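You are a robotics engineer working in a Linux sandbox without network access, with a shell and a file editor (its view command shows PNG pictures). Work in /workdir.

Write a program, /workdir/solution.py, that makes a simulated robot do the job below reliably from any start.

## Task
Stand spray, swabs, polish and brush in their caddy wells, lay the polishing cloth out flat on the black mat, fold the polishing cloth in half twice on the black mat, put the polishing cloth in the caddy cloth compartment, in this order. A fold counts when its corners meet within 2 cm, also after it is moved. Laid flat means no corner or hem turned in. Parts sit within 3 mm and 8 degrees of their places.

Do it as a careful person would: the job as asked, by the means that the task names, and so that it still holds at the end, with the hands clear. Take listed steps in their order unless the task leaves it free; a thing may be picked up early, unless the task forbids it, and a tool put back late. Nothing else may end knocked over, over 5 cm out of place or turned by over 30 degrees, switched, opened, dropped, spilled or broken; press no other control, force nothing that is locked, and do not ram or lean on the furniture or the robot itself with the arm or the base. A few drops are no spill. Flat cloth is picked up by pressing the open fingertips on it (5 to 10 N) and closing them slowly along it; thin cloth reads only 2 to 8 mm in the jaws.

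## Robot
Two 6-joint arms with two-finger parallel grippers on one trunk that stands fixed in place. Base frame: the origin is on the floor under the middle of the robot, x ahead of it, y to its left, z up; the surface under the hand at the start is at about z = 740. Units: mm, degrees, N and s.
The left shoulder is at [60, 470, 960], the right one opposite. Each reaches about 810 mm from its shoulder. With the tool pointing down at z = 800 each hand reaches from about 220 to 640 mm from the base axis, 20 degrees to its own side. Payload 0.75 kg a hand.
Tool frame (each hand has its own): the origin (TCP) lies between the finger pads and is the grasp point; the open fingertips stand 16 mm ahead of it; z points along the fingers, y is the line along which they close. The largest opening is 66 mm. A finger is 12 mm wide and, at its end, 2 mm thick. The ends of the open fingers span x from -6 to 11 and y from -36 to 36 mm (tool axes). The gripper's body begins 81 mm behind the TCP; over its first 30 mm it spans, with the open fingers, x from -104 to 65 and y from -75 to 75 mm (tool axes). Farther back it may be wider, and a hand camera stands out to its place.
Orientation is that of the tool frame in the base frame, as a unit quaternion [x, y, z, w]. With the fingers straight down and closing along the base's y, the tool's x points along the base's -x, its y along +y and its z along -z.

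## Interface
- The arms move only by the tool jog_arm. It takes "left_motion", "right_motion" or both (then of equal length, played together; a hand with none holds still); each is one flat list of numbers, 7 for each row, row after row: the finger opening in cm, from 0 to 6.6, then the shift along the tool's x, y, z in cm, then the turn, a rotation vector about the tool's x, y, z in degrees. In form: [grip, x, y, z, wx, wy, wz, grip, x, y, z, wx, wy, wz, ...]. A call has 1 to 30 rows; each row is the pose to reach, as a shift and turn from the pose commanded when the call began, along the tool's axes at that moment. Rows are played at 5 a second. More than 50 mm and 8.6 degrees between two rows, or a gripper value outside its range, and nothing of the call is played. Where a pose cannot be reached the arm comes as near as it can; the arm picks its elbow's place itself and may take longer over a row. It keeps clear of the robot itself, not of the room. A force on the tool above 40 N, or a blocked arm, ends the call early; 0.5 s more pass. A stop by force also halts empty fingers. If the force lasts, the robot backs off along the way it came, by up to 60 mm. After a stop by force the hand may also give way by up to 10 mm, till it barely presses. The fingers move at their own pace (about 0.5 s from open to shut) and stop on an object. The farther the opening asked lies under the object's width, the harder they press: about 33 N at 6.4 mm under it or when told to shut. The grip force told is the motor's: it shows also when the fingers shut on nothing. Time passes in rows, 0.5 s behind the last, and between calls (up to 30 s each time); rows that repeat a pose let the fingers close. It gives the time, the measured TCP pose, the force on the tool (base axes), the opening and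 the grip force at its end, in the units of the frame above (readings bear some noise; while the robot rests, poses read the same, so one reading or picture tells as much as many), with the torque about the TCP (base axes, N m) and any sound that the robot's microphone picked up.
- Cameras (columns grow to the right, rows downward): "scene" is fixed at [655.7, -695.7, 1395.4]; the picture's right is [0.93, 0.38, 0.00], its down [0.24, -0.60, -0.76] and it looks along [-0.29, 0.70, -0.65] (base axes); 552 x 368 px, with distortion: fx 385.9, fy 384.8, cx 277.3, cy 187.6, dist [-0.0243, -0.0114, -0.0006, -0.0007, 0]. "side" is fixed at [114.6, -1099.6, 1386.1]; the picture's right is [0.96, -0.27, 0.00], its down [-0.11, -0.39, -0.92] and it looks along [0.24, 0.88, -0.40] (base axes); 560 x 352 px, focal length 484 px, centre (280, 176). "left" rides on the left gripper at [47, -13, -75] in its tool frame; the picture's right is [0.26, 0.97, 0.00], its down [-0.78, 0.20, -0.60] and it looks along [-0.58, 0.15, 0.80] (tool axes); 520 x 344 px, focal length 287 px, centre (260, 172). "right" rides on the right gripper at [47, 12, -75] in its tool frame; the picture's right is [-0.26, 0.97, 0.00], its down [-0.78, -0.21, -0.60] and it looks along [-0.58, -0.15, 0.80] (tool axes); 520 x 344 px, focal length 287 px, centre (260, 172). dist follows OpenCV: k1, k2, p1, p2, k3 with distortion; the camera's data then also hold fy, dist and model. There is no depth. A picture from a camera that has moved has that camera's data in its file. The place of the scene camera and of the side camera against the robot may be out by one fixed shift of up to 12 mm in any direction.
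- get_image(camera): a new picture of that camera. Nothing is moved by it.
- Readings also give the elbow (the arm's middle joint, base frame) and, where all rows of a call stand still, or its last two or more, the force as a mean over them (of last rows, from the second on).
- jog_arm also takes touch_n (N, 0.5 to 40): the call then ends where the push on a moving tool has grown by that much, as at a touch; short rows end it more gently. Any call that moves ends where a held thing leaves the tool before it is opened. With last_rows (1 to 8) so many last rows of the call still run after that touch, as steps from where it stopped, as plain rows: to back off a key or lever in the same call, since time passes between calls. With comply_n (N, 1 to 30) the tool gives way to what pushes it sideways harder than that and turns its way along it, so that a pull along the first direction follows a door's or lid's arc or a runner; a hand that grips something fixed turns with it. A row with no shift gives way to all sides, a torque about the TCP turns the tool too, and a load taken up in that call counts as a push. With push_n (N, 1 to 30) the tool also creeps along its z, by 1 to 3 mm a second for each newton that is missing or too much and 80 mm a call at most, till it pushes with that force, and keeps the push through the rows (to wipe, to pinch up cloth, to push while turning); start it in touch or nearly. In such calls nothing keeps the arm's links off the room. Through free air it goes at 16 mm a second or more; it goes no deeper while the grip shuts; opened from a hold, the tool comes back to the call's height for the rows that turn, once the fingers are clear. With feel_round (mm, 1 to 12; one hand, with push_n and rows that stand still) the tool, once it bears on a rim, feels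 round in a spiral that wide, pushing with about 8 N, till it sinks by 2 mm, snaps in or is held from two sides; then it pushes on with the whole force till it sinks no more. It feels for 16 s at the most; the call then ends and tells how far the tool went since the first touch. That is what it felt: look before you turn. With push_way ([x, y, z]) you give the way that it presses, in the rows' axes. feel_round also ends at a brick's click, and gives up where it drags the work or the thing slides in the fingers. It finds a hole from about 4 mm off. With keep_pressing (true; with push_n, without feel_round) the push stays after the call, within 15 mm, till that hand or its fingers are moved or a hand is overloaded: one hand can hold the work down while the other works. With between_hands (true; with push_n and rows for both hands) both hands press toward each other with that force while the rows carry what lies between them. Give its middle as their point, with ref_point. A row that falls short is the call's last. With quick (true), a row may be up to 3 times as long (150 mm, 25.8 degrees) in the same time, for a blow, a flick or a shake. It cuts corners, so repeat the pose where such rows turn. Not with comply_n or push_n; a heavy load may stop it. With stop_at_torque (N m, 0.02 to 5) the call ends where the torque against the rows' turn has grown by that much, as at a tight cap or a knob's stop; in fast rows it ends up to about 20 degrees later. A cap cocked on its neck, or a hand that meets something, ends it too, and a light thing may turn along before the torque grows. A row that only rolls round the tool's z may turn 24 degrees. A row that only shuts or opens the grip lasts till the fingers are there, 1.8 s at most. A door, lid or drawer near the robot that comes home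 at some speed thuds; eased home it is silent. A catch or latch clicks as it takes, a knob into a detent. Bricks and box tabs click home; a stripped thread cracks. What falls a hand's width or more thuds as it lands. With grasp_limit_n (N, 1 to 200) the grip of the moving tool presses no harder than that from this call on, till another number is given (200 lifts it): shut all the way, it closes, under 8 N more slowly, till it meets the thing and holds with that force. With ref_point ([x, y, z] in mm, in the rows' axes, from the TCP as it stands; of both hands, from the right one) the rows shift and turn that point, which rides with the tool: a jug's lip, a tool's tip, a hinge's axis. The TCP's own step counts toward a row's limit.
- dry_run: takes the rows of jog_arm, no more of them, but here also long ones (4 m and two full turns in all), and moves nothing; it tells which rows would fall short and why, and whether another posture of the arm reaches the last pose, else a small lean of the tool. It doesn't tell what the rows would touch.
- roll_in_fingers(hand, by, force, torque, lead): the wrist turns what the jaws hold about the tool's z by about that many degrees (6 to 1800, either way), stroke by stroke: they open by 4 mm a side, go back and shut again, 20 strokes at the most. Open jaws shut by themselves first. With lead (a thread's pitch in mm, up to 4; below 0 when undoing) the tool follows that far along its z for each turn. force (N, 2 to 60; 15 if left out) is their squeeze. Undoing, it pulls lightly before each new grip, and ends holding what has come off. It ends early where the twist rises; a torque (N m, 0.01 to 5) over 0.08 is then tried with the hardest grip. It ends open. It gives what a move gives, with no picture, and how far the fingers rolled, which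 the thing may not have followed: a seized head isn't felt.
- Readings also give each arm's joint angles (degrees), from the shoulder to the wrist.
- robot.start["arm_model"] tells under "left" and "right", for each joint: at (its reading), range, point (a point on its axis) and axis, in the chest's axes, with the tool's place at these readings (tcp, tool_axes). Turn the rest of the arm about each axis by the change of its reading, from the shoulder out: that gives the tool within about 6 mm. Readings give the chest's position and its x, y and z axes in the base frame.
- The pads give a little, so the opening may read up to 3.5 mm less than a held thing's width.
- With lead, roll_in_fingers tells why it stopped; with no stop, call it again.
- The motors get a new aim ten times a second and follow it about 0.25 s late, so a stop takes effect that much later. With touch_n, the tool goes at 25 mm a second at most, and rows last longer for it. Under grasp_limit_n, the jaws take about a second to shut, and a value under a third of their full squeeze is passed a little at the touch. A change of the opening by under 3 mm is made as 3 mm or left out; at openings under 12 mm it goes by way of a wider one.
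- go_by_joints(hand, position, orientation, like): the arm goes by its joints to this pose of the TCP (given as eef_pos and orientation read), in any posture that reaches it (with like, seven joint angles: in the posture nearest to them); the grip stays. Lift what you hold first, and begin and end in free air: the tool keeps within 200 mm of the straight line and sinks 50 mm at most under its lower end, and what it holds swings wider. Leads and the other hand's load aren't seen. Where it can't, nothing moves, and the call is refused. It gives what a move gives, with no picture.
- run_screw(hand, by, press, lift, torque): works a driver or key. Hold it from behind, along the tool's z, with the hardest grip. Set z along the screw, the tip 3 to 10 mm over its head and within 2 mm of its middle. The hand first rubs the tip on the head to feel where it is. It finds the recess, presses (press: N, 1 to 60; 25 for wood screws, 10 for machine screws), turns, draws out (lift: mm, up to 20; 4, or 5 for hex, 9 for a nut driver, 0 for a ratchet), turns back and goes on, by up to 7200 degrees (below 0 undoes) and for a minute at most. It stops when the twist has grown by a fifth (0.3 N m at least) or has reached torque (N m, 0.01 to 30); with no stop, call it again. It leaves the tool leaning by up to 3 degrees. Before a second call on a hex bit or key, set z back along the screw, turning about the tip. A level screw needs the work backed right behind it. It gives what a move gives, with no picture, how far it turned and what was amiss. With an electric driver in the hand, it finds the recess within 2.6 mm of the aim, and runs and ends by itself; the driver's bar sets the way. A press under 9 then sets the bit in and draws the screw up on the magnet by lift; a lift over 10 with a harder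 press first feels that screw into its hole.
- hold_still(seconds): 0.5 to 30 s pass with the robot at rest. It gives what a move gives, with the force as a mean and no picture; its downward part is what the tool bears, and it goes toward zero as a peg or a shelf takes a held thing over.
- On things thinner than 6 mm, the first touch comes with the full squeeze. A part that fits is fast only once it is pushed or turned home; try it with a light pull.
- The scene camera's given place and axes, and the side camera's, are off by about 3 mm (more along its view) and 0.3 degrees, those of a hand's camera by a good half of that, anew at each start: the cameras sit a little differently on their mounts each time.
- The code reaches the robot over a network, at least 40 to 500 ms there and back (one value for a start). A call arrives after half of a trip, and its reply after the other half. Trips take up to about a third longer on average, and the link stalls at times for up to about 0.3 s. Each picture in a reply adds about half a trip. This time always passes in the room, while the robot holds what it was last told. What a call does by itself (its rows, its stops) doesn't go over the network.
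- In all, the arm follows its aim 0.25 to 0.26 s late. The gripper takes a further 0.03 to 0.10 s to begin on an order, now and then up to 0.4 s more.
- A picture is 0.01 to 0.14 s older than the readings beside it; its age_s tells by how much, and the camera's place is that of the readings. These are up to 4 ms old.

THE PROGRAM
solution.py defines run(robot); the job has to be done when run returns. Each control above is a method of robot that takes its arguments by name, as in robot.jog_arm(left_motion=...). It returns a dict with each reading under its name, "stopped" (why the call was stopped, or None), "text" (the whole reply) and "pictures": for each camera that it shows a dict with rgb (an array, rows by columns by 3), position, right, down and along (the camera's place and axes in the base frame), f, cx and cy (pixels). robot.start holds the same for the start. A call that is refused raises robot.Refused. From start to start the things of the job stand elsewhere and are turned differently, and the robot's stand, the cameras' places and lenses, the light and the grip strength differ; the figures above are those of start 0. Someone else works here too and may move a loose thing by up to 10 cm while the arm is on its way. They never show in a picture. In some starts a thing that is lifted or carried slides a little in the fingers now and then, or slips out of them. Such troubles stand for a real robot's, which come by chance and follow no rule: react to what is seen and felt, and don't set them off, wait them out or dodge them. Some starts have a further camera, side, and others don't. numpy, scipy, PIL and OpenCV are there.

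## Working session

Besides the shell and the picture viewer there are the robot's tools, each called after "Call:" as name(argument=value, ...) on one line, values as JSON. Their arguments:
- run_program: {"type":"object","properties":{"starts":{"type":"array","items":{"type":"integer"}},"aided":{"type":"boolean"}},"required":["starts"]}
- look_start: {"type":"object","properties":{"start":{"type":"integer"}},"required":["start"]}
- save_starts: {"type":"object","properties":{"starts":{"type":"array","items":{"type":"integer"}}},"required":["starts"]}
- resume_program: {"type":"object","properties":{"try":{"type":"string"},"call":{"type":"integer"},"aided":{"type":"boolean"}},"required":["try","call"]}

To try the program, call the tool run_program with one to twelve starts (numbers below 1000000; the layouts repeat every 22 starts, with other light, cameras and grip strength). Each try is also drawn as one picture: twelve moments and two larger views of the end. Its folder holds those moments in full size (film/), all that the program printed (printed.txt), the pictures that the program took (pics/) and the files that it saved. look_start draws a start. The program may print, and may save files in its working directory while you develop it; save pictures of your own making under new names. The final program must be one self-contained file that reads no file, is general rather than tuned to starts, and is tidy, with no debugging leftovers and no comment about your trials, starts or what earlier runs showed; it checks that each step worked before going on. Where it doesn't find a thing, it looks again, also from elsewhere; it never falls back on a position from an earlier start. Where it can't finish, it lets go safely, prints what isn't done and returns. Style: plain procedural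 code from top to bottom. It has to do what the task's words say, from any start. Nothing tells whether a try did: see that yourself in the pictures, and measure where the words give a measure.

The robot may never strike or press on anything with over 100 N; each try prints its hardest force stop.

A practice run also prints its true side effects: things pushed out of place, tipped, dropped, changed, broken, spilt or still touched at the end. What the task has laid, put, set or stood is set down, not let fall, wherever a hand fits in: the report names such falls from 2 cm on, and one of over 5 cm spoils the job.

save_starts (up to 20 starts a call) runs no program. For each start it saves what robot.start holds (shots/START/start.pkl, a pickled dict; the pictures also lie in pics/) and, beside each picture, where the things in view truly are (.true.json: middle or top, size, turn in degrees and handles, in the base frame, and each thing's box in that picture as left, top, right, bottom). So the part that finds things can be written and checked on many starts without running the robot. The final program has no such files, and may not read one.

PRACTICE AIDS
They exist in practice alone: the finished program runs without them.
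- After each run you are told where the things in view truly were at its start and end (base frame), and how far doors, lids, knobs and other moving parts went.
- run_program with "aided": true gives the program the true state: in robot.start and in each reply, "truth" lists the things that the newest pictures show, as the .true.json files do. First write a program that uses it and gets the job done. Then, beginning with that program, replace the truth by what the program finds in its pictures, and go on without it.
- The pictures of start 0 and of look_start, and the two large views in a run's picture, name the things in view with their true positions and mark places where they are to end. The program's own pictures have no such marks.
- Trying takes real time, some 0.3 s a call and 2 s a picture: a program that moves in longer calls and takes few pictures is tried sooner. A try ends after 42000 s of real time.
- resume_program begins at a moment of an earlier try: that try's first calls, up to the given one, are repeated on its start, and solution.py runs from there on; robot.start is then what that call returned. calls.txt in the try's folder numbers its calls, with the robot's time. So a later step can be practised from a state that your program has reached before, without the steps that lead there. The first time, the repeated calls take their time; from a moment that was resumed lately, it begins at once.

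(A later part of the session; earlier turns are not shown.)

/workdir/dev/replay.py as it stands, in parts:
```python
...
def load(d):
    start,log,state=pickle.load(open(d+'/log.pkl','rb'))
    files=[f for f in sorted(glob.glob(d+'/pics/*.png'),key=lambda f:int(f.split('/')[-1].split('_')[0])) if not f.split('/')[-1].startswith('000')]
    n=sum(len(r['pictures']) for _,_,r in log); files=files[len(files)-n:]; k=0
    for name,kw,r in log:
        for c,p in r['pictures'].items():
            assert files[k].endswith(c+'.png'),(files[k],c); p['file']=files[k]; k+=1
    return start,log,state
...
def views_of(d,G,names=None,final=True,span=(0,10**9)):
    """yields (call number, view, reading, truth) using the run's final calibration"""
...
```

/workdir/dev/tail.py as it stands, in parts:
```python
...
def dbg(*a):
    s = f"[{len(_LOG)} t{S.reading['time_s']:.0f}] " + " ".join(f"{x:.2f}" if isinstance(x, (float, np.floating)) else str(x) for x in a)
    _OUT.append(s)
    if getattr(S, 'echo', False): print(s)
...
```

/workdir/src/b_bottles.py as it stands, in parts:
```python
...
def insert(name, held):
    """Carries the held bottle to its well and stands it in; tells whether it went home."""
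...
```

View /workdir/view/a.png

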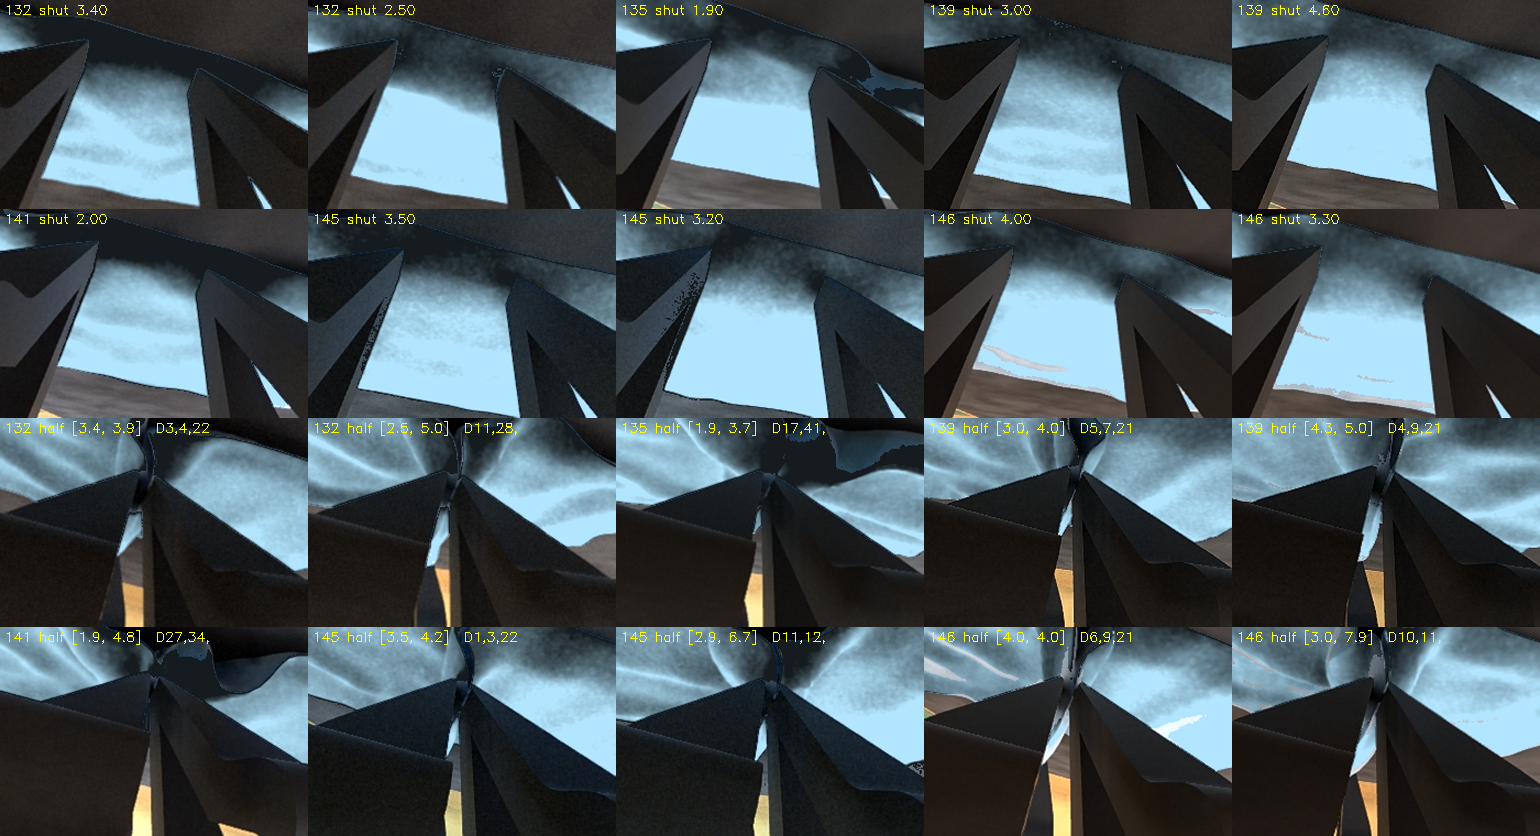

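```bash
cd /workdir && grep -h "\] half" runs/039_*/dbg.txt | sed -E 's/np.float64\(([-0-9.]+)\)/\1/g' | cut -c1-60; python3 - <<'E'
import glob,re
nb=0
for d in sorted(glob.glob('/workdir/runs/0*')):
    try: L=open(d+'/dbg.txt').read().split('\n')
    except: continue
    cloth=False
    for i,l in enumerate(L):
        if '] SEE' in l or 'see' in l[:25]: cloth=True
        if 'held thing left' in l or 'thud' in l:
            prev=[x for x in L[:i] if 'REPLY' not in x][-1]
            if int(d.split('/')[-1][:3])>=29 or not cloth: print(d.split('/')[-1],cloth,l[:14],'thud' if 'thud' in l else 'left',re.sub(r'np\.float64\(([-\d.]+)\)',r'\1',prev)[:60])
E
```

```text
[352 t458] half [3.9, 5.3]  D14,6,232,246,235,243 top38
[407 t652] half [3.1, 3.7]  D6,5,214,220,216,219 top48
[353 t459] half [3.3, 4.0]  D12,15,224,245,235,234 top39
[351 t623] half [4.1, 3.0]  D44,33,177,245,210,212 top42
[360 t527] half [3.0, 3.5]  D3,12,233,241,239,235 top43
[368 t472] half [3.7, 3.9]  D2,9,239,243,244,238 top39
013_start11 False [290 t349]     left [289 t349] press left [ 0.6 -7.7 -3.5] 1.80 [-5.8, 5.6, 10.0
013_start19 False [251 t309]     left [250 t309] press right [ 3.2 -0.5 -1.8] 8.90 [-2.3, -3.8, 9.
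013_start9 False [252 t356]     left [251 t356] press left [ 2.  -4.6 -4. ] 2.70 [-2.4, 5.0, 10.6
015_start17 False [387 t552]     left [379 t544] CLOTH  ([[449, 11, 741], [399, -234, 744], [454, 
015_start17 False [387 t558] shu left [379 t544] CLOTH  ([[449, 11, 741], [399, -234, 744], [454, 
015_start20 False [257 t263]     left [248 t253] grips (array([367.8,  -2.9]), -1.6319795255295417
015_start20 False [257 t268] shu left [248 t253] grips (array([367.8,  -2.9]), -1.6319795255295417
015_start3 False [354 t486]     left [353 t486] shut left 1.80 None
015_start3 False [354 t492] shu left [353 t486] shut left 1.80 None
015_start3 False [398 t561]     left [390 t551] CLOTH  ([[432, 125, 741], [481, -156, 741], [450,
015_start3 False [398 t569] shu left [390 t551] CLOTH  ([[432, 125, 741], [481, -156, 741], [450,
015_start5 False [389 t506]     left [387 t504] shut right 8.60 None
015_start5 False [389 t509] shu left [387 t504] shut right 8.60 None
015_start9 False [253 t374]     left [244 t362] grips (array([324.7,  16.7]), -1.3360558792828405
015_start9 False [253 t380] shu left [244 t362] grips (array([324.7,  16.7]), -1.3360558792828405
026_start17 False [23 t537]    R left [22 t537] pressed {'left': (array([ 2.6, -2.9, -4.6]), '')}
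027_start17 False [106 t109]     left [100 t103] sight polish [499.7 324.  740. ] 0.11 [449.0, 334
029_start12 True [384 t630]     left [383 t630] pressed {'left': (array([-0.3, -1.6, -2.8]), ''),
029_start12 True [623 t1079]    left [622 t1079] pressed {'left': (array([ 2.2, -3.6, -3.8]), '')
029_start14 True [447 t662]     left [446 t662] pressed {'left': (array([ 2.5, -3.2, -4.3]), ''),
029_start15 True [303 t392]     left [302 t392] pressed {'left': (array([ 3.2, -3.7, -2.4]), ''),
029_start15 True [354 t470]     left [353 t470] pressed {'left': (array([ 1. , -5.2, -3.9]), ''),
029_start16 True [392 t555]     left [391 t555] pressed {'left': (array([ 0.9, -1.7, -3.2]), ''),
029_start16 True [456 t688]     left [453 t686] lay [2.0, 2.8] D135,256,256,277,301,343 top46 (11
029_start20 True [145 t153]     left [144 t153] pressed {'left': (array([ 0.6, -3.9, -3.7]), ''),
029_start20 True [301 t372]     left [300 t372] pressed {'left': (array([ 2.5, -2.8, -2.9]), ''),
029_start20 True [354 t467]     left [353 t467] pinched [8.1, 1.8]
029_start20 True [449 t609]     left [448 t609] pressed {'left': (array([ 0. , -3.1, -3.7]), ''),
029_start4 True [144 t186]     left [143 t186] pressed {'left': (array([ 0.4, -3.3, -5.3]), ''),
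029_start8 True [522 t740]     left [521 t740] pressed {'left': (array([ 0.5, -1.5, -3.7]), ''),
029_start8 True [523 t744]     left [521 t740] pressed {'left': (array([ 0.5, -1.5, -3.7]), ''),
030_start4 True [146 t192]     left [145 t192] pressed {'left': (array([ 1.3, -4.7, -5.1]), ''),
030_start6 True [145 t218]     left [144 t218] pressed {'left': (array([ 1.8, -1. , -5.6]), ''),
030_start8 True [320 t431]     left [319 t431] pressed {'left': (array([ 0.7, -0.4, -4.3]), ''),
031_start23 True [143 t180]     left [142 t180] pressed {'left': (array([ 0.3, -1.7, -5. ]), ''),
031_start26 True [102 t116]     left [101 t116] pressed {'right': (array([ 0.3,  0.2, -5.2]), '')
031_start26 True [372 t511]     left [371 t511] pressed {'left': (array([ 1.1, -2.6, -5.7]), ''),
031_start39 True [320 t426]     left [319 t426] pressed {'left': (array([ 1.8, -3.3, -4.5]), ''),
032_start23 False [49 t58]    RE left [48 t58] grip spray 30.00 [-2.2  1.1 -0.7] 23.70
032_start32 True [447 t567]     left [446 t567] pressed {'left': (array([ 0.4, -1.1, -4. ]), ''),
032_start39 True [188 t208]     left [187 t208] pressed {'left': (array([ 1.2, -2.4, -5.2]), ''),
033_start25 True [396 t667]     left [395 t667] pressed {'left': (array([ 1.2, -0.3, -3.4]), ''),
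033_start26 True [394 t559]     left [393 t559] pressed {'left': (array([ 1.5, -3.3, -4.8]), ''),
033_start26 True [395 t563]     left [393 t559] pressed {'left': (array([ 1.5, -3.3, -4.8]), ''),
033_start30 True [137 t194]     left [136 t194] pressed {'left': (array([ 0.8, -1.9, -5.1]), ''),
033_start33 True [263 t455]     left [262 t455] pressed {'left': (array([-0.1, -1.2, -3. ]), ''),
033_start40 True [478 t790]     left [477 t790] pressed {'left': (array([ 1.7, -0.6, -3.1]), ''),
033_start40 True [479 t794]     left [477 t790] pressed {'left': (array([ 1.7, -0.6, -3.1]), ''),
034_start143 True [90 t133]    R left [89 t133] pressed {'left': (array([ 1.5, -3.5, -6.3]), ''), 
034_start187 True [317 t427]     left [316 t427] pressed {'left': (array([ 3.2, -1.7, -3.7]), ''),
034_start253 True [317 t444]     left [316 t444] pressed {'left': (array([ 1.9, -3.6, -2.7]), ''),
034_start253 True [333 t476]     left [332 t476] LAY base [(0.44, 22), (0.48, 18)] D11,6,15,4,15,8
034_start55 True [317 t480]     left [316 t480] pressed {'left': (array([ 1.8, -0.7, -4.6]), ''),
034_start77 True [89 t120]    R left [88 t120] pressed {'left': (array([-0.1, -1.7, -5.4]), ''), 
034_start77 True [315 t447]     left [314 t447] pressed {'left': (array([ 1.8, -5.6, -3.2]), ''),
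034_start99 True [221 t299]     left [220 t299] pressed {'left': (array([ 0.2, -2.1, -2.5]), ''),
035_start27 True [268 t346]     left [267 t346] pressed {'left': (array([ 0.4, -0.3, -5.4]), ''),
035_start27 True [596 t864]     left [595 t864] pressed {'left': (array([ 2.9, -2.3, -2.2]), ''),
035_start27 True [648 t969]     left [647 t969] pressed {'left': (array([ 1.9, -1.5, -0.2]), ''),
035_start36 True [537 t744]     left [536 t744] air [ 0.3  0.4 -0.7] 
035_start36 True [617 t874]     left [616 t874] pressed {'left': (array([ 1.7, -3.2, -3.9]), ''),
035_start36 True [650 t945]     left [649 t945] shut [1.6, 1.2]
035_start36 True [769 t1154]    left [768 t1154] pressed {'left': (array([ 3. , -5.9, -5. ]), '')
035_start36 True [824 t1243]    left [823 t1243] pressed {'left': (array([ 0.6, -1.8, -4.6]), '')
035_start44 True [893 t1425]    left [892 t1425] pressed {'left': (array([ 2.1, -2.3, -4.8]), '')
035_start46 True [263 t279]     left [262 t279] pressed {'left': (array([ 0.6, -4.1, -5.2]), ''),
035_start46 True [604 t771]     left [603 t771] pressed {'left': (array([ 1.7, -1.4, -3.2]), ''),
035_start46 True [756 t1001]    left [755 t1001] pressed {'left': (array([ 1. , -4.4, -3.6]), '')
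035_start46 True [757 t1004]    left [755 t1001] pressed {'left': (array([ 1. , -4.4, -3.6]), '')
035_start48 True [613 t797]     left [612 t797] pressed {'left': (array([ 1.2, -4.6, -6.1]), ''),
035_start48 True [902 t1232]    left [901 t1232] pressed {'left': (array([ 0.2, -3. , -5.6]), '')
035_start52 True [265 t316]     left [264 t316] pressed {'left': (array([ 1. , -0.9, -5.4]), ''),
035_start52 True [699 t978]     left [698 t978] pressed {'left': (array([ 1.1, -0.7, -3.5]), ''),
035_start52 True [808 t1146]    left [807 t1146] pressed {'left': (array([ 2.3, -2. , -3.5]), '')
035_start56 True [466 t709]     left [465 t709] pressed {'left': (array([ 0.7, -2.5, -5. ]), ''),
035_start60 True [763 t1093]    left [762 t1093] pressed {'left': (array([ 0.9, -4.6, -3.4]), '')
035_start60 True [869 t1267]    left [868 t1267] pressed {'left': (array([ 1.6, -3.4, -2.5]), '')
036_start66 True [636 t813]     left [632 t807] shut [7.5, 7.1]
036_start66 True [730 t970]     left [728 t968] shut [2.9, 8.0]
036_start72 True [591 t809]     left [589 t807] hang [0.0] D133,288,271,117,17,401 top399 (5,5,12
036_start72 True [870 t1270]    left [869 t1270] pressed {'left': (array([ 1.7, -3.3, -3.3]), '')
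036_start76 True [712 t1006]    left [709 t1000] hang [2.6, 3.2] D242,246,224,237,330,341 top295 
036_start79 True [763 t994]     left [762 t994] pressed {'left': (array([ 3. , -2.9, -4.7]), ''),
036_start83 True [762 t1102]    left [761 t1102] pressed {'left': (array([ 2.3, -0.7, -1.7]), '')
036_start85 True [418 t513]     left [417 t513] pressed {'left': (array([ 1.6, -2.3, -3. ]), ''),
036_start85 True [628 t807]     left [627 t807] air [ 1.6  1.7 -0.7] 
036_start85 True [676 t864]     left [675 t864] pressed {'right': (array([ 0.1,  1. , -5.9]), '')
036_start85 True [727 t936]     left [726 t936] pressed {'left': (array([ 1. , -4. , -1.9]), ''),
037_start385 True [258 t342]     left [257 t342] pressed {'right': (array([-1.1,  0.7, -3.3]), '')
037_start407 True [219 t316]     left [218 t316] pressed {'left': (array([ 0.8, -1.8, -3.1]), ''),
037_start407 True [345 t508]     left [341 t507] lay [2.3, 3.1] D7,6,11,6,9,9 top46 (-6,1,1)(2,1,9
037_start473 True [307 t458]     left [306 t458] air [ 0.9  0.6 -1. ] 
037_start539 True [90 t130]    R left [89 t130] pressed {'left': (array([ 0.6, -0.8, -6. ]), ''), 
038_start101 True [546 t732]     left [545 t732] pressed {'left': (array([ 2.9, -5.3, -3.2]), ''),
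038_start101 True [547 t736]     left [545 t732] pressed {'left': (array([ 2.9, -5.3, -3.2]), ''),
038_start109 True [342 t592]     left [341 t592] pressed {'left': (array([ 0.2, -0.7, -5.4]), ''),
038_start109 True [534 t954]     left [533 t954] pressed {'left': (array([ 0. , -0.6, -5.1]), ''),
038_start109 True [535 t959]     left [533 t954] pressed {'left': (array([ 0. , -0.6, -5.1]), ''),
038_start109 True [587 t1049]    left [586 t1049] pressed {'left': (array([-0.4, -0.8, -4.6]), '')
038_start109 True [639 t1148]    left [638 t1148] pressed {'left': (array([-0.3, -0.3, -4.6]), '')
038_start88 True [308 t471]     left [307 t471] pressed {'right': (array([ 0.4, -0.2, -4.4]), '')
038_start90 True [89 t134]    R left [88 t134] pressed {'left': (array([-0.5, -1.3, -3.9]), ''), 
038_start93 True [203 t269]     left [202 t269] pressed {'left': (array([ 0.7, -3.3, -3.3]), ''),
038_start99 True [90 t122]    R left [89 t122] pressed {'left': (array([-0.2, -0.2, -4.1]), ''), 
039_start115 True [381 t619]     left [379 t616] step 3.10  D5,5,241,246,242,245 top39
040_start132 True [356 t549]     left [355 t549] air [-0.4 -0.3  0.3] 
040_start132 True [418 t647]     left [417 t647] pressed {'left': (array([ 1.5, -4.6, -2.4]), ''),
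040_start132 True [655 t1045]    left [654 t1045] pressed {'left': (array([ 0.8, -3.2, -4.3]), '')
040_start132 True [674 t1070]    left [673 t1070] step 3.10  D3,4,263,258,260,262 top39
040_start132 True [807 t1298]    left [806 t1298] pressed {'left': (array([ 0. , -2.6, -4.5]), '')
040_start132 True [958 t1581]    left [957 t1581] pressed {'left': (array([-0.2, -1.7, -4.4]), '')
040_start134 True [219 t308]     left [218 t308] pressed {'left': (array([ 2.9, -4.4, -1.6]), ''),
040_start134 True [460 t669]     left [459 t669] pressed {'left': (array([-1. , -0.7, -1.2]), ''),
040_start134 True [629 t933]     left [628 t933] pressed {'left': (array([ 0.5, -0.9, -0.9]), ''),
040_start134 True [738 t1110]    left [737 t1110] pressed {'left': (array([-0.6, -0.1, -2.4]), '')
040_start134 True [789 t1186]    left [788 t1186] pressed {'left': (array([ 1.1, -1.9, -2.2]), '')
040_start134 True [790 t1194]    left [788 t1186] pressed {'left': (array([ 1.1, -1.9, -2.2]), '')
040_start139 True [389 t540]     left [388 t540] air [-1.1  0.6 -0.6] 
040_start139 True [893 t1306]    left [892 t1306] air [-0.9 -0.5 -0.6] 
040_start139 True [907 t1329]    left [906 t1329] air [-0.9  0.8 -0.1] 
040_start139 True [1036 t1531]   left [1035 t1531] pressed {'left': (array([-0.5, -2.5, -0.6]), ''
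040_start141 True [981 t1485]    left [980 t1485] pressed {'left': (array([ 0.9, -1. , -3.3]), '')
040_start143 True [313 t504]     left [312 t504] pressed {'left': (array([ 0.6, -1.7, -3.8]), ''),
040_start143 True [314 t507]     left [312 t504] pressed {'left': (array([ 0.6, -1.7, -3.8]), ''),
040_start143 True [395 t640]     left [394 t640] pressed {'left': (array([ 0.2, -2.2, -3.3]), ''),
040_start143 True [396 t645]     left [394 t640] pressed {'left': (array([ 0.2, -2.2, -3.3]), ''),
040_start145 True [142 t167]     left [141 t167] pressed {'left': (array([-0.2, -1.2, -4.7]), ''),
040_start145 True [392 t495]     left [391 t495] air [ 0.2 -0.4  0.4] 
040_start145 True [677 t881]     left [676 t881] pressed {'left': (array([ 4.5, -3.7, -4.1]), ''),
040_start145 True [955 t1228]    left [954 t1228] pressed {'left': (array([ 4.5, -6. , -4.4]), '')
040_start145 True [964 t1247]    left [963 t1247] hang [1.9, 2.2] D225,148,135,219,215,281 top307 
040_start145 True [1015 t1322]   left [1014 t1322] pressed {'left': (array([-0.6, -1.7, -5.1]), ''
040_start146 True [148 t183]     left [147 t183] pressed {'left': (array([ 3. , -2.9, -4.2]), ''),
040_start146 True [874 t1217]    left [873 t1217] pressed {'left': (array([ 1.9, -2.2, -3.7]), '')
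040_start147 True [319 t461]     left [318 t461] pressed {'left': (array([ 5.5, -4.3, -3.6]), ''),
040_start147 True [590 t931]     left [589 t931] pressed {'left': (array([-0.8, -1.4, -4.5]), ''),
040_start147 True [591 t935]     left [589 t931] pressed {'left': (array([-0.8, -1.4, -4.5]), ''),
040_start147 True [643 t1017]    left [642 t1017] pressed {'left': (array([ 0.1, -1.3, -4.2]), '')
040_start149 True [287 t419]     left [286 t419] pressed {'left': (array([ 1.5, -0.5, -0.8]), ''),
040_start149 True [375 t551]     left [374 t551] air [-2.2  0.6 -1.5] 
040_start151 True [617 t933]     left [616 t933] pressed {'left': (array([ 0.9, -2.7, -2.8]), ''),
040_start152 True [844 t1252]    left [843 t1252] pressed {'left': (array([ 3.4, -2. , -3.3]), '')
```

```bash
cd /workdir && cat src/b_bottles.py | sed -n 150,368p
```

```text
    views = []
    for x, yaw in ((320, 0.0), (450, -0.5), (290, -1.2), (580, None)):
        views += [calibrate(snap_at("left", at((x, y), TABLE + 30), 340, yaw, 0.36)) for y in range(420, -90, -100)]
        best = {name: search_bottle(views, name) for name in names}
        for name in names:
            if best[name][0] < 0.55:
                best[name] = max(best[name], search_bottle(views, name, lying=True), key=lambda option: option[0])
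            S.bottles[name] = best[name][1:] if best[name][0] > 0.25 else None
        if min(option[0] for option in best.values()) > 0.5:
            return


# ---------------------------------------------------------------- standing the bottles in their wells

def well_rim(name):
    return at(from_frame(frame("caddy"), WELLS[name][:2]), CADDY_TOP)


def other_bottles(name):
    """Place, radius and top of every other bottle."""
    return [(place[0][:2], BOTTLES[other].body[0], place[0][2] + BOTTLES[other].cap[2] * place[1][2])
            for other, place in S.bottles.items() if other != name and place]


def grasp_axes(name, point):
    """The most upright reachable tool axes that keep the open fingers away from the other bottles."""
    outward = heading(point - SHOULDER["left"])
    best = (-np.inf, None)
    for turn in np.radians(np.arange(-75, 76, 7.5)):
        for lean in np.radians(np.arange(0, 41, 4)):
            axes = tool_axes(outward + turn, lean)
            if all(reachable("left", point + rise * UP, axes) for rise in (0, 50, 110)):
                room = 25.0
                for xy, radius, top in other_bottles(name):
                    x, y = np.abs(to_frame(np.r_[point[:2], outward + turn], xy))
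                    spread = BOTTLES[name].body[0] + 16 + 0.45 * max(top + TIP - point[2], 0)
                    room = min(room, norm(np.maximum([x - 18, y - spread], 0)) - radius)
                best = max(best, (room - 4 * abs(turn) - 60 * lean, axes), key=lambda option: option[0])
                break
    return best[1]


def creep(hand, goal, axes, step=4.0, free_above=0.0):
    """Goes straight down in short steps while working off the sideways error.

    Below the height free_above it ends where the hand no longer follows; tells whether it arrived.
    """
    height = pose(hand)[0][2]
    while height > goal[2] + 0.01:
        height = max(height - step, goal[2])
        free = pose(hand)[0][2] > free_above
        lag = pose(hand)[0][2] - aim(hand)[0][2]
        rebase(hand, np.array([0.7, 0.7, 0.7 * free]), 0.3 * free)
        if go(hand, at(goal, height), axes, speed=5 * step + 5) or (not free and lag > 7):
            return False
    return abs(pose(hand)[0][2] - goal[2]) < 4


def pick_standing(name):
    """Takes a standing bottle; returns its foot and axis in the tool's frame, or None."""
    bottle = BOTTLES[name]
    opening = min(2 * bottle.body[0] + 26, OPEN)
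    for _ in range(4):
        foot = S.bottles[name][0]
        point = foot + bottle.hold * UP
        axes = grasp_axes(name, point)
        if axes is None:
            return None
        above = max([TABLE + bottle.cap[2]] + [top for xy, _, top in other_bottles(name) if norm(xy - foot[:2]) < 110])
        back = -35 * direction(heading(-axes[:, 0]))
        travel("left", at(point[:2] + back, above + 45), axes, TABLE + 150, opening=OPEN)
        if not sight_bottle(look("left"), name):
            return None
        if norm(S.bottles[name][0] - foot) > 20:
            continue
        foot = S.bottles[name][0]
        go("left", at(foot, above + 30), axes, 120, opening)
        settle({"left": (at(foot, above + 30), axes)}, 2.5, 2)
        if not sight_bottle(look("left"), name, 24) or norm(S.bottles[name][0] - foot) > 8:
            continue
        point = S.bottles[name][0] + bottle.hold * UP
        if go("left", point + 16 * UP, axes, 70):
            go("left", at(point, above + 45))
            continue
        creep("left", point, axes, 8)
        settle({"left": (point, axes)}, 1.8, 2)
        set_grip("left", 2 * bottle.body[0] + 6, 2)
        set_grip("left", 0, 4)
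        p, axes = pose("left")
        dbg("grip", name, grip_width("left"), p - point, S.reading["left_finger_force"])
        if holding(name):
            in_tool = axes.T @ (S.bottles[name][0] - p)
            return in_tool - [0, (in_tool + bottle.hold * axes[2])[1], 0], axes[2]
        set_grip("left", opening)
        go("left", at(point, above + 45))
    return None


def holding(name):
    return -6 < grip_width("left") - 2 * BOTTLES[name].body[0] < 3


def carry_route(name, start, end):
    """A short way for a bottle's foot that stays low and clear of the other bottles."""
    best = (np.inf, None, None)
    for via in [(start + end) / 2] + list(table_grid((start + end) / 2, (150, 150), 30).reshape(-1, 2)):
        route = np.r_[np.linspace(start, via, 20), np.linspace(via, end, 20)]
        height = CADDY_TOP + 32
        for xy, radius, top in other_bottles(name):
            if norm(route - xy).min() < min(radius + 44, norm(start - xy) - 1, norm(end - xy) - 1):
                height = max(height, top + 28)
        cost = norm(via - start) + norm(end - via) + 5 * height + 1000 * (not 220 < norm(via - SHOULDER["left"][:2]) < 570)
        best = min(best, (cost, via, height), key=lambda option: option[0])
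    return best[1:]


def upright_axes(held, yaw):
    """Tool axes that hold the bottle upright, with the fingers closing across the heading yaw."""
    up = held[1]
    across = unit(np.array([0.0, 1.0, 0.0]) - up[1] * up)
    return rz(yaw) @ np.array([np.cross(across, up), across, up])


def measure_held(name, held):
    """Looks at the bottle in the hand and at the caddy; returns the bottle's foot and axis in the tool's frame."""
    view = look("left")
    p, axes = pose("left")
    fits = []
    for slide, swing in [(0, 0)] + [(slide, swing) for slide in (0, 7, 14, 21) for swing in (0, -0.15, 0.15)]:
        turn = ry(swing)
        fits.append(fit_bottle(view, name, p + axes @ turn @ (held[0] - slide * held[1]), axes @ turn @ held[1],
                               axes.T * [[3], [1.5], [3]], axes.T[:2] * [[0.015], [0.04]], (10, 6, 4, 2.5)))
        if fits[0][2] > 0.7:
            break
    foot, axis, quality = max(fits, key=lambda fit: fit[2])
    dbg("held", name, axes.T @ (foot - p), axes.T @ axis * 57, quality, len(fits), view.hits, "off", foot - well_rim(name), truth(TRUE[name]))
    return (axes.T @ (foot - p), axes.T @ axis) if quality > 0.5 else held


def insert(name, held):
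    """Carries the held bottle to its well and stands it in; tells whether it went home."""
    p, axes = pose("left")
    start = (p + axes @ held[0])[:2]
    via, height = carry_route(name, start, well_rim(name)[:2])
    yaw = frame("caddy")[2]
    first, last = aim("left")[1], upright_axes(held, yaw)
    middle = rot(rotvec(last @ first.T) / 2) @ first
    for xy, turned in ((start, first), (via, middle), (well_rim(name), last)):
        go("left", at(xy, height + 6) - turned @ held[0], turned, 130)
        if not holding(name):
            return False
        rebase("left", 0.5, 0.3)
    for _ in range(3):
        for gap in (30, 12, 3):
            axes = upright_axes(held, yaw)
            goal = well_rim(name) + gap * UP - axes @ held[0]
            if pose("left")[0][2] > goal[2] + 24:
                go("left", goal + 14 * UP, axes, 70)
            creep("left", goal, axes, 6 if gap > 10 else 3, free_above=goal[2] - gap + 10)
            held = measure_held(name, held)
        goal = well_rim(name) - axes @ held[0]
        if not creep("left", goal - 14 * UP, axes, 3, free_above=goal[2] + 10):
            dbg("blocked", pose("left")[0] - goal, S.reading["left_wrist_force"])
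            feel = {"feel_round": 4} if pose("left")[0][2] > goal[2] - 5 else {}
            play({"left": [(*aim("left"), 0)] * 8}, push_n=7, push_way=[float(v) for v in -axes[2]], **feel)
            rebase("left")
        dbg("sunk", pose("left")[0] - goal, S.reading["left_wrist_force"])
        loosen("caddy", 1.5, 0.01)
        if pose("left")[0][2] < goal[2] - 8 and norm((pose("left")[0] - goal)[:2]) < 7.5:
            creep("left", at(pose("left")[0], goal[2] - 30), axes, 4, free_above=np.inf)
            dbg("home", pose("left")[0] - goal, S.reading["left_wrist_force"], truth(TRUE[name]))
            return True
        go("left", goal + 30 * UP, axes, 70)
        held = measure_held(name, held)
        if not holding(name):
            return False
        if norm(held[1] - first.T @ UP) > 0.09:
            break
    stand_back(name, held, (start, via), height, heading(-first[:, 0]))
    return False


def stand_back(name, held, route, height, yaw):
    """Stands the held bottle on the table where it came from."""
    axes = upright_axes(held, yaw)
    for xy in (well_rim(name), *route[::-1]):
        go("left", at(xy, height + 6) - axes @ held[0], axes, 130)
        rebase("left", 0.5, 0.3)
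    goal = at(route[0], TABLE) - axes @ held[0]
    creep("left", goal - 8 * UP, axes, 4, free_above=goal[2] + 4)


def seated(name):
    """Looks whether the bottle stands on the floor of its well."""
    seat = at(well_rim(name), CADDY_FLOOR)
    view = calibrate(snap_at("left", seat + 40 * UP, 230, frame("caddy")[2] - 0.9, row=-0.15))
    foot, _, quality = fit_bottle(view, name, seat, UP, np.diag([0.7, 0.7, 5.0]), [])
    shown = bottle_evidence(view, name, seat[None], UP)[0][0]
    dbg("seated", name, foot - seat, quality, shown, truth(TRUE[name]), truth("disc") and truth("disc")["centre"])
    return quality > (0.33 if shown > 0.12 else 0.6) and foot[2] < seat[2] + 4


def stand_bottle(name):
    for _ in range(6):
        if not S.bottles.get(name):
            survey()
        held = S.bottles[name] and S.bottles[name][1][2] > 0.5 and pick_standing(name)
        home = held and insert(name, held)
        rebase("left", np.array([0.7, 0.7, 0.5]))
        go("left", aim("left")[0], opening=2 * BOTTLES[name].body[0] + 22)
        go("left", at(aim("left")[0], TABLE + 170), speed=120)
        set_grip("left", OPEN, 2)
        if home and seated(name):
            S.filled.add(name)
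            S.bottles[name] = (at(well_rim(name), CADDY_FLOOR), UP)
            return
        dbg("RETRY", name, held, home, truth(TRUE[name]))
        S.bottles[name] = None
    raise Unfinished(f"the {name} would not go into its well")
```

```bash
cd /workdir && cat dev/t_doubt.py | cut -c1-220; cat dev/t_maps.py | cut -c1-220; cat dev/replay.py | cut -c1-220; ls dev/*.pkl view/*.pkl 2>/dev/null
```

```text
"""corner doubt (view disagreement) against true corner height/offset for nearly flat states"""
import sys,re,cv2,numpy as np,ast
sys.path.insert(0,'/workdir/dev'); from replay import *
G={'dbg':lambda *a:0}; exec(open('/workdir/src/a_core.py').read()+open('/workdir/src/c_see.py').read(),G); globals().update({k:G[k] for k in('norm','unit','table_grid','cloth_layers','fit_box','map_cloth','frame','calibr
for d in sys.argv[1:]:
    for m in re.finditer(r'\[(\d+) t\d+\] SEE (draw|iron|spread) s([\d.]+) .* top(\d+) .*\((\[\[.*\]\])',open(d+'/dbg.txt').read()):
        if float(m[3])<0.965: continue
        call=int(m[1]); vs=[calibrate(v[1]) for v in list(views_of(d,G,('left','right'),span=(call-11,call)))[-4:]]
        cl=map_cloth(vs); box=fit_box(cl,frame('mat')[2]); T=np.array(ast.literal_eval(m[5])); out=''
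        disc=table_grid((0,0),(30,30),1.0).reshape(-1,2); disc=disc[norm(disc)<30]
        for c,dent in zip(box.corners,box.dents):
            L=cloth_layers(vs,c+disc,742.); lo,hi=np.fmin.reduce(L),np.fmax.reduce(L); t=T[norm(T[:,:2]-c).argmin()]
            out+=' | %3d d%2d z%2d'%(np.nansum((hi-lo)>0.7),dent,t[2]-740)
        print(d[5:].replace('start',''),call,m[2][:4],'top'+m[4],out,flush=True)
"""t_maps.py rundirs: re-maps every SEE with the present code; prints those that differ, and the first pull"""
import sys,re,cv2,numpy as np
sys.path.insert(0,'/workdir/dev'); from replay import *
G={'dbg':lambda *a:0}; exec(open('/workdir/src/a_core.py').read()+open('/workdir/src/c_see.py').read(),G)
for d in sys.argv[1:]:
    out=d[5:]; ms=list(re.finditer(r'\[(\d+) t\d+\] SEE (\S+) s([\d.]+) .* h(\d+) ',open(d+'/dbg.txt').read()))[:int(__import__('os').environ.get('N',99))]
    allv=[v for v in views_of(d,G,('left','right'),span=(0,int(ms[-1][1]))) if any(0<=int(m[1])-v[0]<36 for m in ms)]
    for m in ms:
        call=int(m[1]); vs=[v for v in allv if v[0]<=call]; n=max(k for k in (4,8,12) if len(vs)>=k and vs[-1][0]-vs[-k][0]<k*2.5+1 or k==4); vs=vs[-n:]; out+=f' n{n}'
        cl=G['map_cloth']([v[1] for v in vs]); box=G['fit_box'](cl,G['frame']('mat')[2])
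        out+=f' | {m[2]} {m[3]}>{cl.share:.2f} h{m[4]}>{box.hollow:.0f} u{len(cl.unseen)}'
        if m[2]=='-':
            t=next(v[3]['polishing cloth'] for v in vs if 'polishing cloth' in v[3]); c3=np.array(t['own_corners'][3][:2])
            out+=str([((c.point-c3).round().astype(int).tolist(),round(float(c.quality),2),int(np.degrees(c.bisector))) for c in sorted(G['find_corners'](cl),key=lambda c:-c.quality) if G['unit'](cl.middle-c.point)[0]>0.
    print(out)
"""exec-able helpers: load a run's log and replay a program against it"""
import pickle,glob,cv2,numpy as np,sys
class EndOfLog(BaseException): pass
def load(d):
    start,log,state=pickle.load(open(d+'/log.pkl','rb'))
    files=[f for f in sorted(glob.glob(d+'/pics/*.png'),key=lambda f:int(f.split('/')[-1].split('_')[0])) if not f.split('/')[-1].startswith('000')]
    n=sum(len(r['pictures']) for _,_,r in log); files=files[len(files)-n:]; k=0
    for name,kw,r in log:
        for c,p in r['pictures'].items():
            assert files[k].endswith(c+'.png'),(files[k],c); p['file']=files[k]; k+=1
    return start,log,state
def rgb(p):
    if 'rgb' not in p: p=dict(p,rgb=cv2.imread(p['file'])[...,::-1].copy())
    return p
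class Replay:
    class Refused(Exception): pass
    def __init__(s,d,stop=None): s.start,s.log,s.state=load(d); s.i=0; s.stop=stop or len(s.log)
    def __getattr__(s,name):
        def call(**kw):
            if s.i>=s.stop: raise EndOfLog
            n,k,r=s.log[s.i]
            if n!=name or k.get('camera')!=kw.get('camera'): print('diverged at',s.i,n,name); raise EndOfLog
            s.i+=1; return dict(r,pictures={c:rgb(p) for c,p in r['pictures'].items()})
        return call
def views_of(d,G,names=None,final=True,span=(0,10**9)):
    """yields (call number, view, reading, truth) using the run's final calibration"""
    start,log,state=load(d); S=G['S']; G['begin'](G['SimpleNamespace'](start=start))
    S.caddy_known=True
    for k in ('x','covariance','calibrated','balance'):
        if k in state: setattr(S,k,state[k])
    for i,(n,kw,r) in enumerate(log):
        if 'left_eef_pos' in r: S.reading=r
        for c,p in r['pictures'].items():
            if (names is None or c in names) and span[0]<=i+1<=span[1]: yield i+1,G['make_view'](c,rgb(p)),S.reading,{t['name']:t for t in r.get('truth',[])}
dev/cal.pkl
dev/cal2.pkl
view/corners.pkl
view/states027.pkl
view/states029.pkl
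```

```bash
cd /workdir && cat > dev/t_c3.py <<'E'
"""caches outline + corners of the first two SEE states of each run"""
import sys,re,cv2,numpy as np,ast,pickle,glob
sys.path.insert(0,'/workdir/dev'); from replay import *
G={'dbg':lambda *a:0}; exec(open('/workdir/src/a_core.py').read()+open('/workdir/src/c_see.py').read(),G)
out={}
for d in sys.argv[2:]:
    try:
        ms=list(re.finditer(r'\[(\d+) t\d+\] SEE (\S+) s([\d.]+) .* top(\d+) .*\((\[\[.*\]\])',open(d+'/dbg.txt').read()))[:2]
        for m in ms:
            call=int(m[1]); vs=[v[1] for v in list(views_of(d,G,('left','right'),span=(call-11,call)))[-4:]]
            cl=G['map_cloth'](vs); cs=G['find_corners'](cl)
            lines=cl.edge[:,None]-cl.inward[:,None]*np.arange(-3,20,1.0)[:,None]; L=G['cloth_layers'](vs,lines,742.); cl.halo=np.nansum(np.fmax.reduce(L)-np.fmin.reduce(L),1)
            cl.views=None; out[d[5:].replace('start',''),m[2]]=(cl,cs,np.array(ast.literal_eval(m[5])),G['S'].x.copy())
    except Exception as e: print(d,repr(e)[:80])
pickle.dump(out,open(sys.argv[1],'wb'))
E
(timeout 560 python3 dev/t_c3.py view/c3a.pkl runs/040_* runs/036_* runs/029_start{19,20} runs/038_start{93,109,99} & timeout 560 python3 dev/t_c3.py view/c3b.pkl runs/039_* runs/035_* runs/029_start{21,10,13}; wait); cat > dev/t_c3b.py <<'E'
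import pickle,numpy as np
O={**pickle.load(open('view/c3a.pkl','rb')),**pickle.load(open('view/c3b.pkl','rb'))}; n=np.linalg.norm
for name in sorted({k[0] for k in O},key=lambda s:int(s[4:])%22):
    out='%2d %-8s'%(int(name[4:])%22,name)
    for st in ('-','pull'):
        if (name,st) not in O: continue
        cl,cs,T,_=O[name,st]; a=max([c for c in cs if n(c.point-T[3,:2])<45] or cs[:1],key=lambda c:c.quality); b=min(cs,key=lambda c:n(c.point-T[2,:2])); N=len(cl.edge)
        out+=' | off%2d q%.2f halo%4.1f'%(n(a.point-T[3,:2]),a.quality,cl.halo[(a.index+np.arange(-25,45))%N].mean())
        if st=='pull': out+=' arc%d chord%d q2 %.2f'%((b.index-a.index)%N,n(a.point-b.point),b.quality)
    print(out)
E
python3 dev/t_c3b.py
```

```text
runs/029_start10 FileNotFoundError(2, 'No such file or directory')
runs/029_start13 FileNotFoundError(2, 'No such file or directory')
 0 035_44   | off 1 q0.66 halo 0.8 | off 2 q0.97 halo 0.6 arc298 chord299 q2 0.88
 0 036_66   | off 1 q0.61 halo 0.7 | off 2 q0.97 halo 0.6 arc298 chord298 q2 0.96
 0 039_110  | off 1 q0.64 halo 1.0 | off 2 q0.92 halo 1.1 arc296 chord296 q2 0.77
 0 040_132  | off 1 q0.59 halo 0.9 | off 2 q0.95 halo 0.6 arc298 chord298 q2 0.91
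 1 039_111  | off 4 q0.65 halo 1.1 | off 4 q0.92 halo 0.7 arc292 chord295 q2 0.85
 1 036_67   | off 4 q0.67 halo 1.2 | off 4 q0.96 halo 0.9 arc294 chord297 q2 0.90
 2 039_112  | off 2 q0.79 halo 0.9 | off 1 q0.97 halo 0.7 arc297 chord297 q2 0.88
 2 040_134  | off 2 q0.74 halo 0.9 | off 3 q0.93 halo 0.5 arc295 chord296 q2 0.90
 2 035_46   | off 3 q0.83 halo 0.9 | off 1 q0.96 halo 0.6 arc296 chord299 q2 0.91
 3 040_135  | off 4 q0.62 halo 1.0 | off 5 q0.84 halo 1.1 arc295 chord294 q2 0.59
 3 036_69   | off 4 q0.66 halo 0.8 | off 5 q0.87 halo 0.6 arc297 chord291 q2 0.81
 4 039_114  | off 3 q0.73 halo 0.4 | off 3 q0.92 halo 1.0 arc295 chord294 q2 0.84
 4 035_48   | off 3 q0.67 halo 0.7 | off 2 q0.91 halo 1.7 arc293 chord294 q2 0.77
 5 038_93   | off38 q0.11 halo 2.2
 5 035_27   | off40 q0.08 halo 2.0 | off 4 q0.94 halo 1.6 arc291 chord288 q2 0.70
 5 039_115  | off40 q0.12 halo 1.6 | off 3 q0.89 halo 1.2 arc292 chord287 q2 0.37
 6 039_116  | off 3 q0.86 halo 1.1 | off 2 q0.89 halo 1.1 arc292 chord291 q2 0.66
 6 036_72   | off 3 q0.74 halo 1.0 | off 1 q0.94 halo 0.8 arc294 chord292 q2 0.87
 7 036_73   | off 5 q0.67 halo 1.2 | off 7 q0.85 halo 1.3 arc293 chord295 q2 0.70
 7 040_139  | off 5 q0.67 halo 0.7 | off 5 q0.98 halo 0.8 arc293 chord294 q2 0.92
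 8 035_52   | off 2 q0.72 halo 0.7 | off 0 q0.94 halo 0.5 arc294 chord290 q2 0.39
 8 039_118  | off 2 q0.77 halo 0.5 | off 0 q0.96 halo 1.2 arc293 chord289 q2 0.11
 9 035_53   | off 9 q0.90 halo 1.1 | off 7 q0.88 halo 0.9 arc293 chord295 q2 0.89
 9 040_141  | off 7 q0.91 halo 1.5 | off 4 q0.87 halo 1.1 arc295 chord299 q2 0.87
10 039_120  | off 3 q0.91 halo 0.7 | off 5 q0.94 halo 0.6 arc295 chord295 q2 0.90
10 036_76   | off 4 q0.94 halo 1.3 | off 6 q0.94 halo 1.3 arc295 chord294 q2 0.88
11 038_99   | off 3 q0.81 halo 0.9 | off 1 q0.95 halo 0.4 arc295 chord295 q2 0.93
11 040_143  | off 2 q0.83 halo 1.1 | off 1 q0.89 halo 0.4 arc296 chord296 q2 0.89
11 039_121  | off 2 q0.76 halo 1.5 | off 1 q0.97 halo 0.8 arc297 chord296 q2 0.90
12 039_122  | off 2 q0.71 halo 0.7 | off 2 q0.94 halo 1.7 arc299 chord291 q2 0.79
12 035_56   | off 1 q0.69 halo 0.7 | off 2 q0.72 halo 1.9 arc300 chord295 q2 0.39
13 036_79   | off 1 q0.86 halo 0.5 | off 2 q0.92 halo 0.6 arc295 chord297 q2 0.86
13 040_145  | off 1 q0.78 halo 0.4 | off 2 q0.94 halo 1.1 arc293 chord296 q2 0.90
14 040_146  | off31 q0.18 halo 1.4 | off 4 q0.91 halo 1.1 arc254 chord252 q2 0.92
14 035_36   | off31 q0.14 halo 1.0 | off 3 q0.92 halo 0.5 arc265 chord259 q2 0.94
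15 036_81   | off 3 q0.87 halo 0.9 | off 2 q0.94 halo 1.5 arc298 chord294 q2 0.73
15 040_147  | off 3 q0.88 halo 0.5 | off 4 q0.89 halo 1.2 arc295 chord291 q2 0.70
16 035_60   | off 3 q0.92 halo 1.0 | off 1 q0.96 halo 0.7 arc297 chord292 q2 0.84
16 039_126  | off 3 q0.90 halo 0.7 | off 1 q0.92 halo 0.8 arc297 chord290 q2 0.85
17 036_83   | off 4 q0.73 halo 1.1 | off 2 q0.94 halo 1.3 arc292 chord294 q2 0.57
17 040_149  | off 4 q0.69 halo 1.1 | off 3 q0.85 halo 0.6 arc292 chord293 q2 0.78
18 039_128  | off 1 q0.89 halo 0.8 | off 1 q0.79 halo 1.2 arc285 chord286 q2 0.91
18 036_84   | off 1 q0.87 halo 1.6 | off 1 q0.91 halo 0.8 arc296 chord293 q2 0.86
19 036_85   | off21 q0.30 halo 4.5 | off26 q0.46 halo 0.9 arc300 chord287 q2 0.92
19 035_41   | off21 q0.22 halo 6.3 | off31 q0.68 halo 1.2 arc292 chord277 q2 0.82
19 040_151  | off22 q0.29 halo 5.5 | off26 q0.43 halo 2.0 arc296 chord283 q2 0.90
19 029_19   | off21 q0.28 halo 5.4 | off32 q0.22 halo 1.6 arc305 chord286 q2 0.92
20 040_152  | off11 q0.03 halo 8.9 | off25 q0.25 halo 1.8 arc301 chord285 q2 0.64
20 035_42   | off13 q0.04 halo 9.3 | off23 q0.26 halo 1.4 arc303 chord287 q2 0.73
20 036_86   | off12 q0.04 halo 9.3 | off24 q0.28 halo 1.2 arc303 chord288 q2 0.76
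20 029_20   | off12 q0.04 halo10.1 | off20 q0.19 halo 1.3 arc303 chord288 q2 0.89
21 038_109  | off44 q0.26 halo 1.3 | off 5 q0.94 halo 1.0 arc291 chord290 q2 0.83
21 035_43   | off44 q0.26 halo 1.2 | off 4 q0.91 halo 0.8 arc294 chord295 q2 0.86
21 029_21   | off44 q0.28 halo 1.1 | off 5 q0.94 halo 0.6 arc292 chord292 q2 0.82
```

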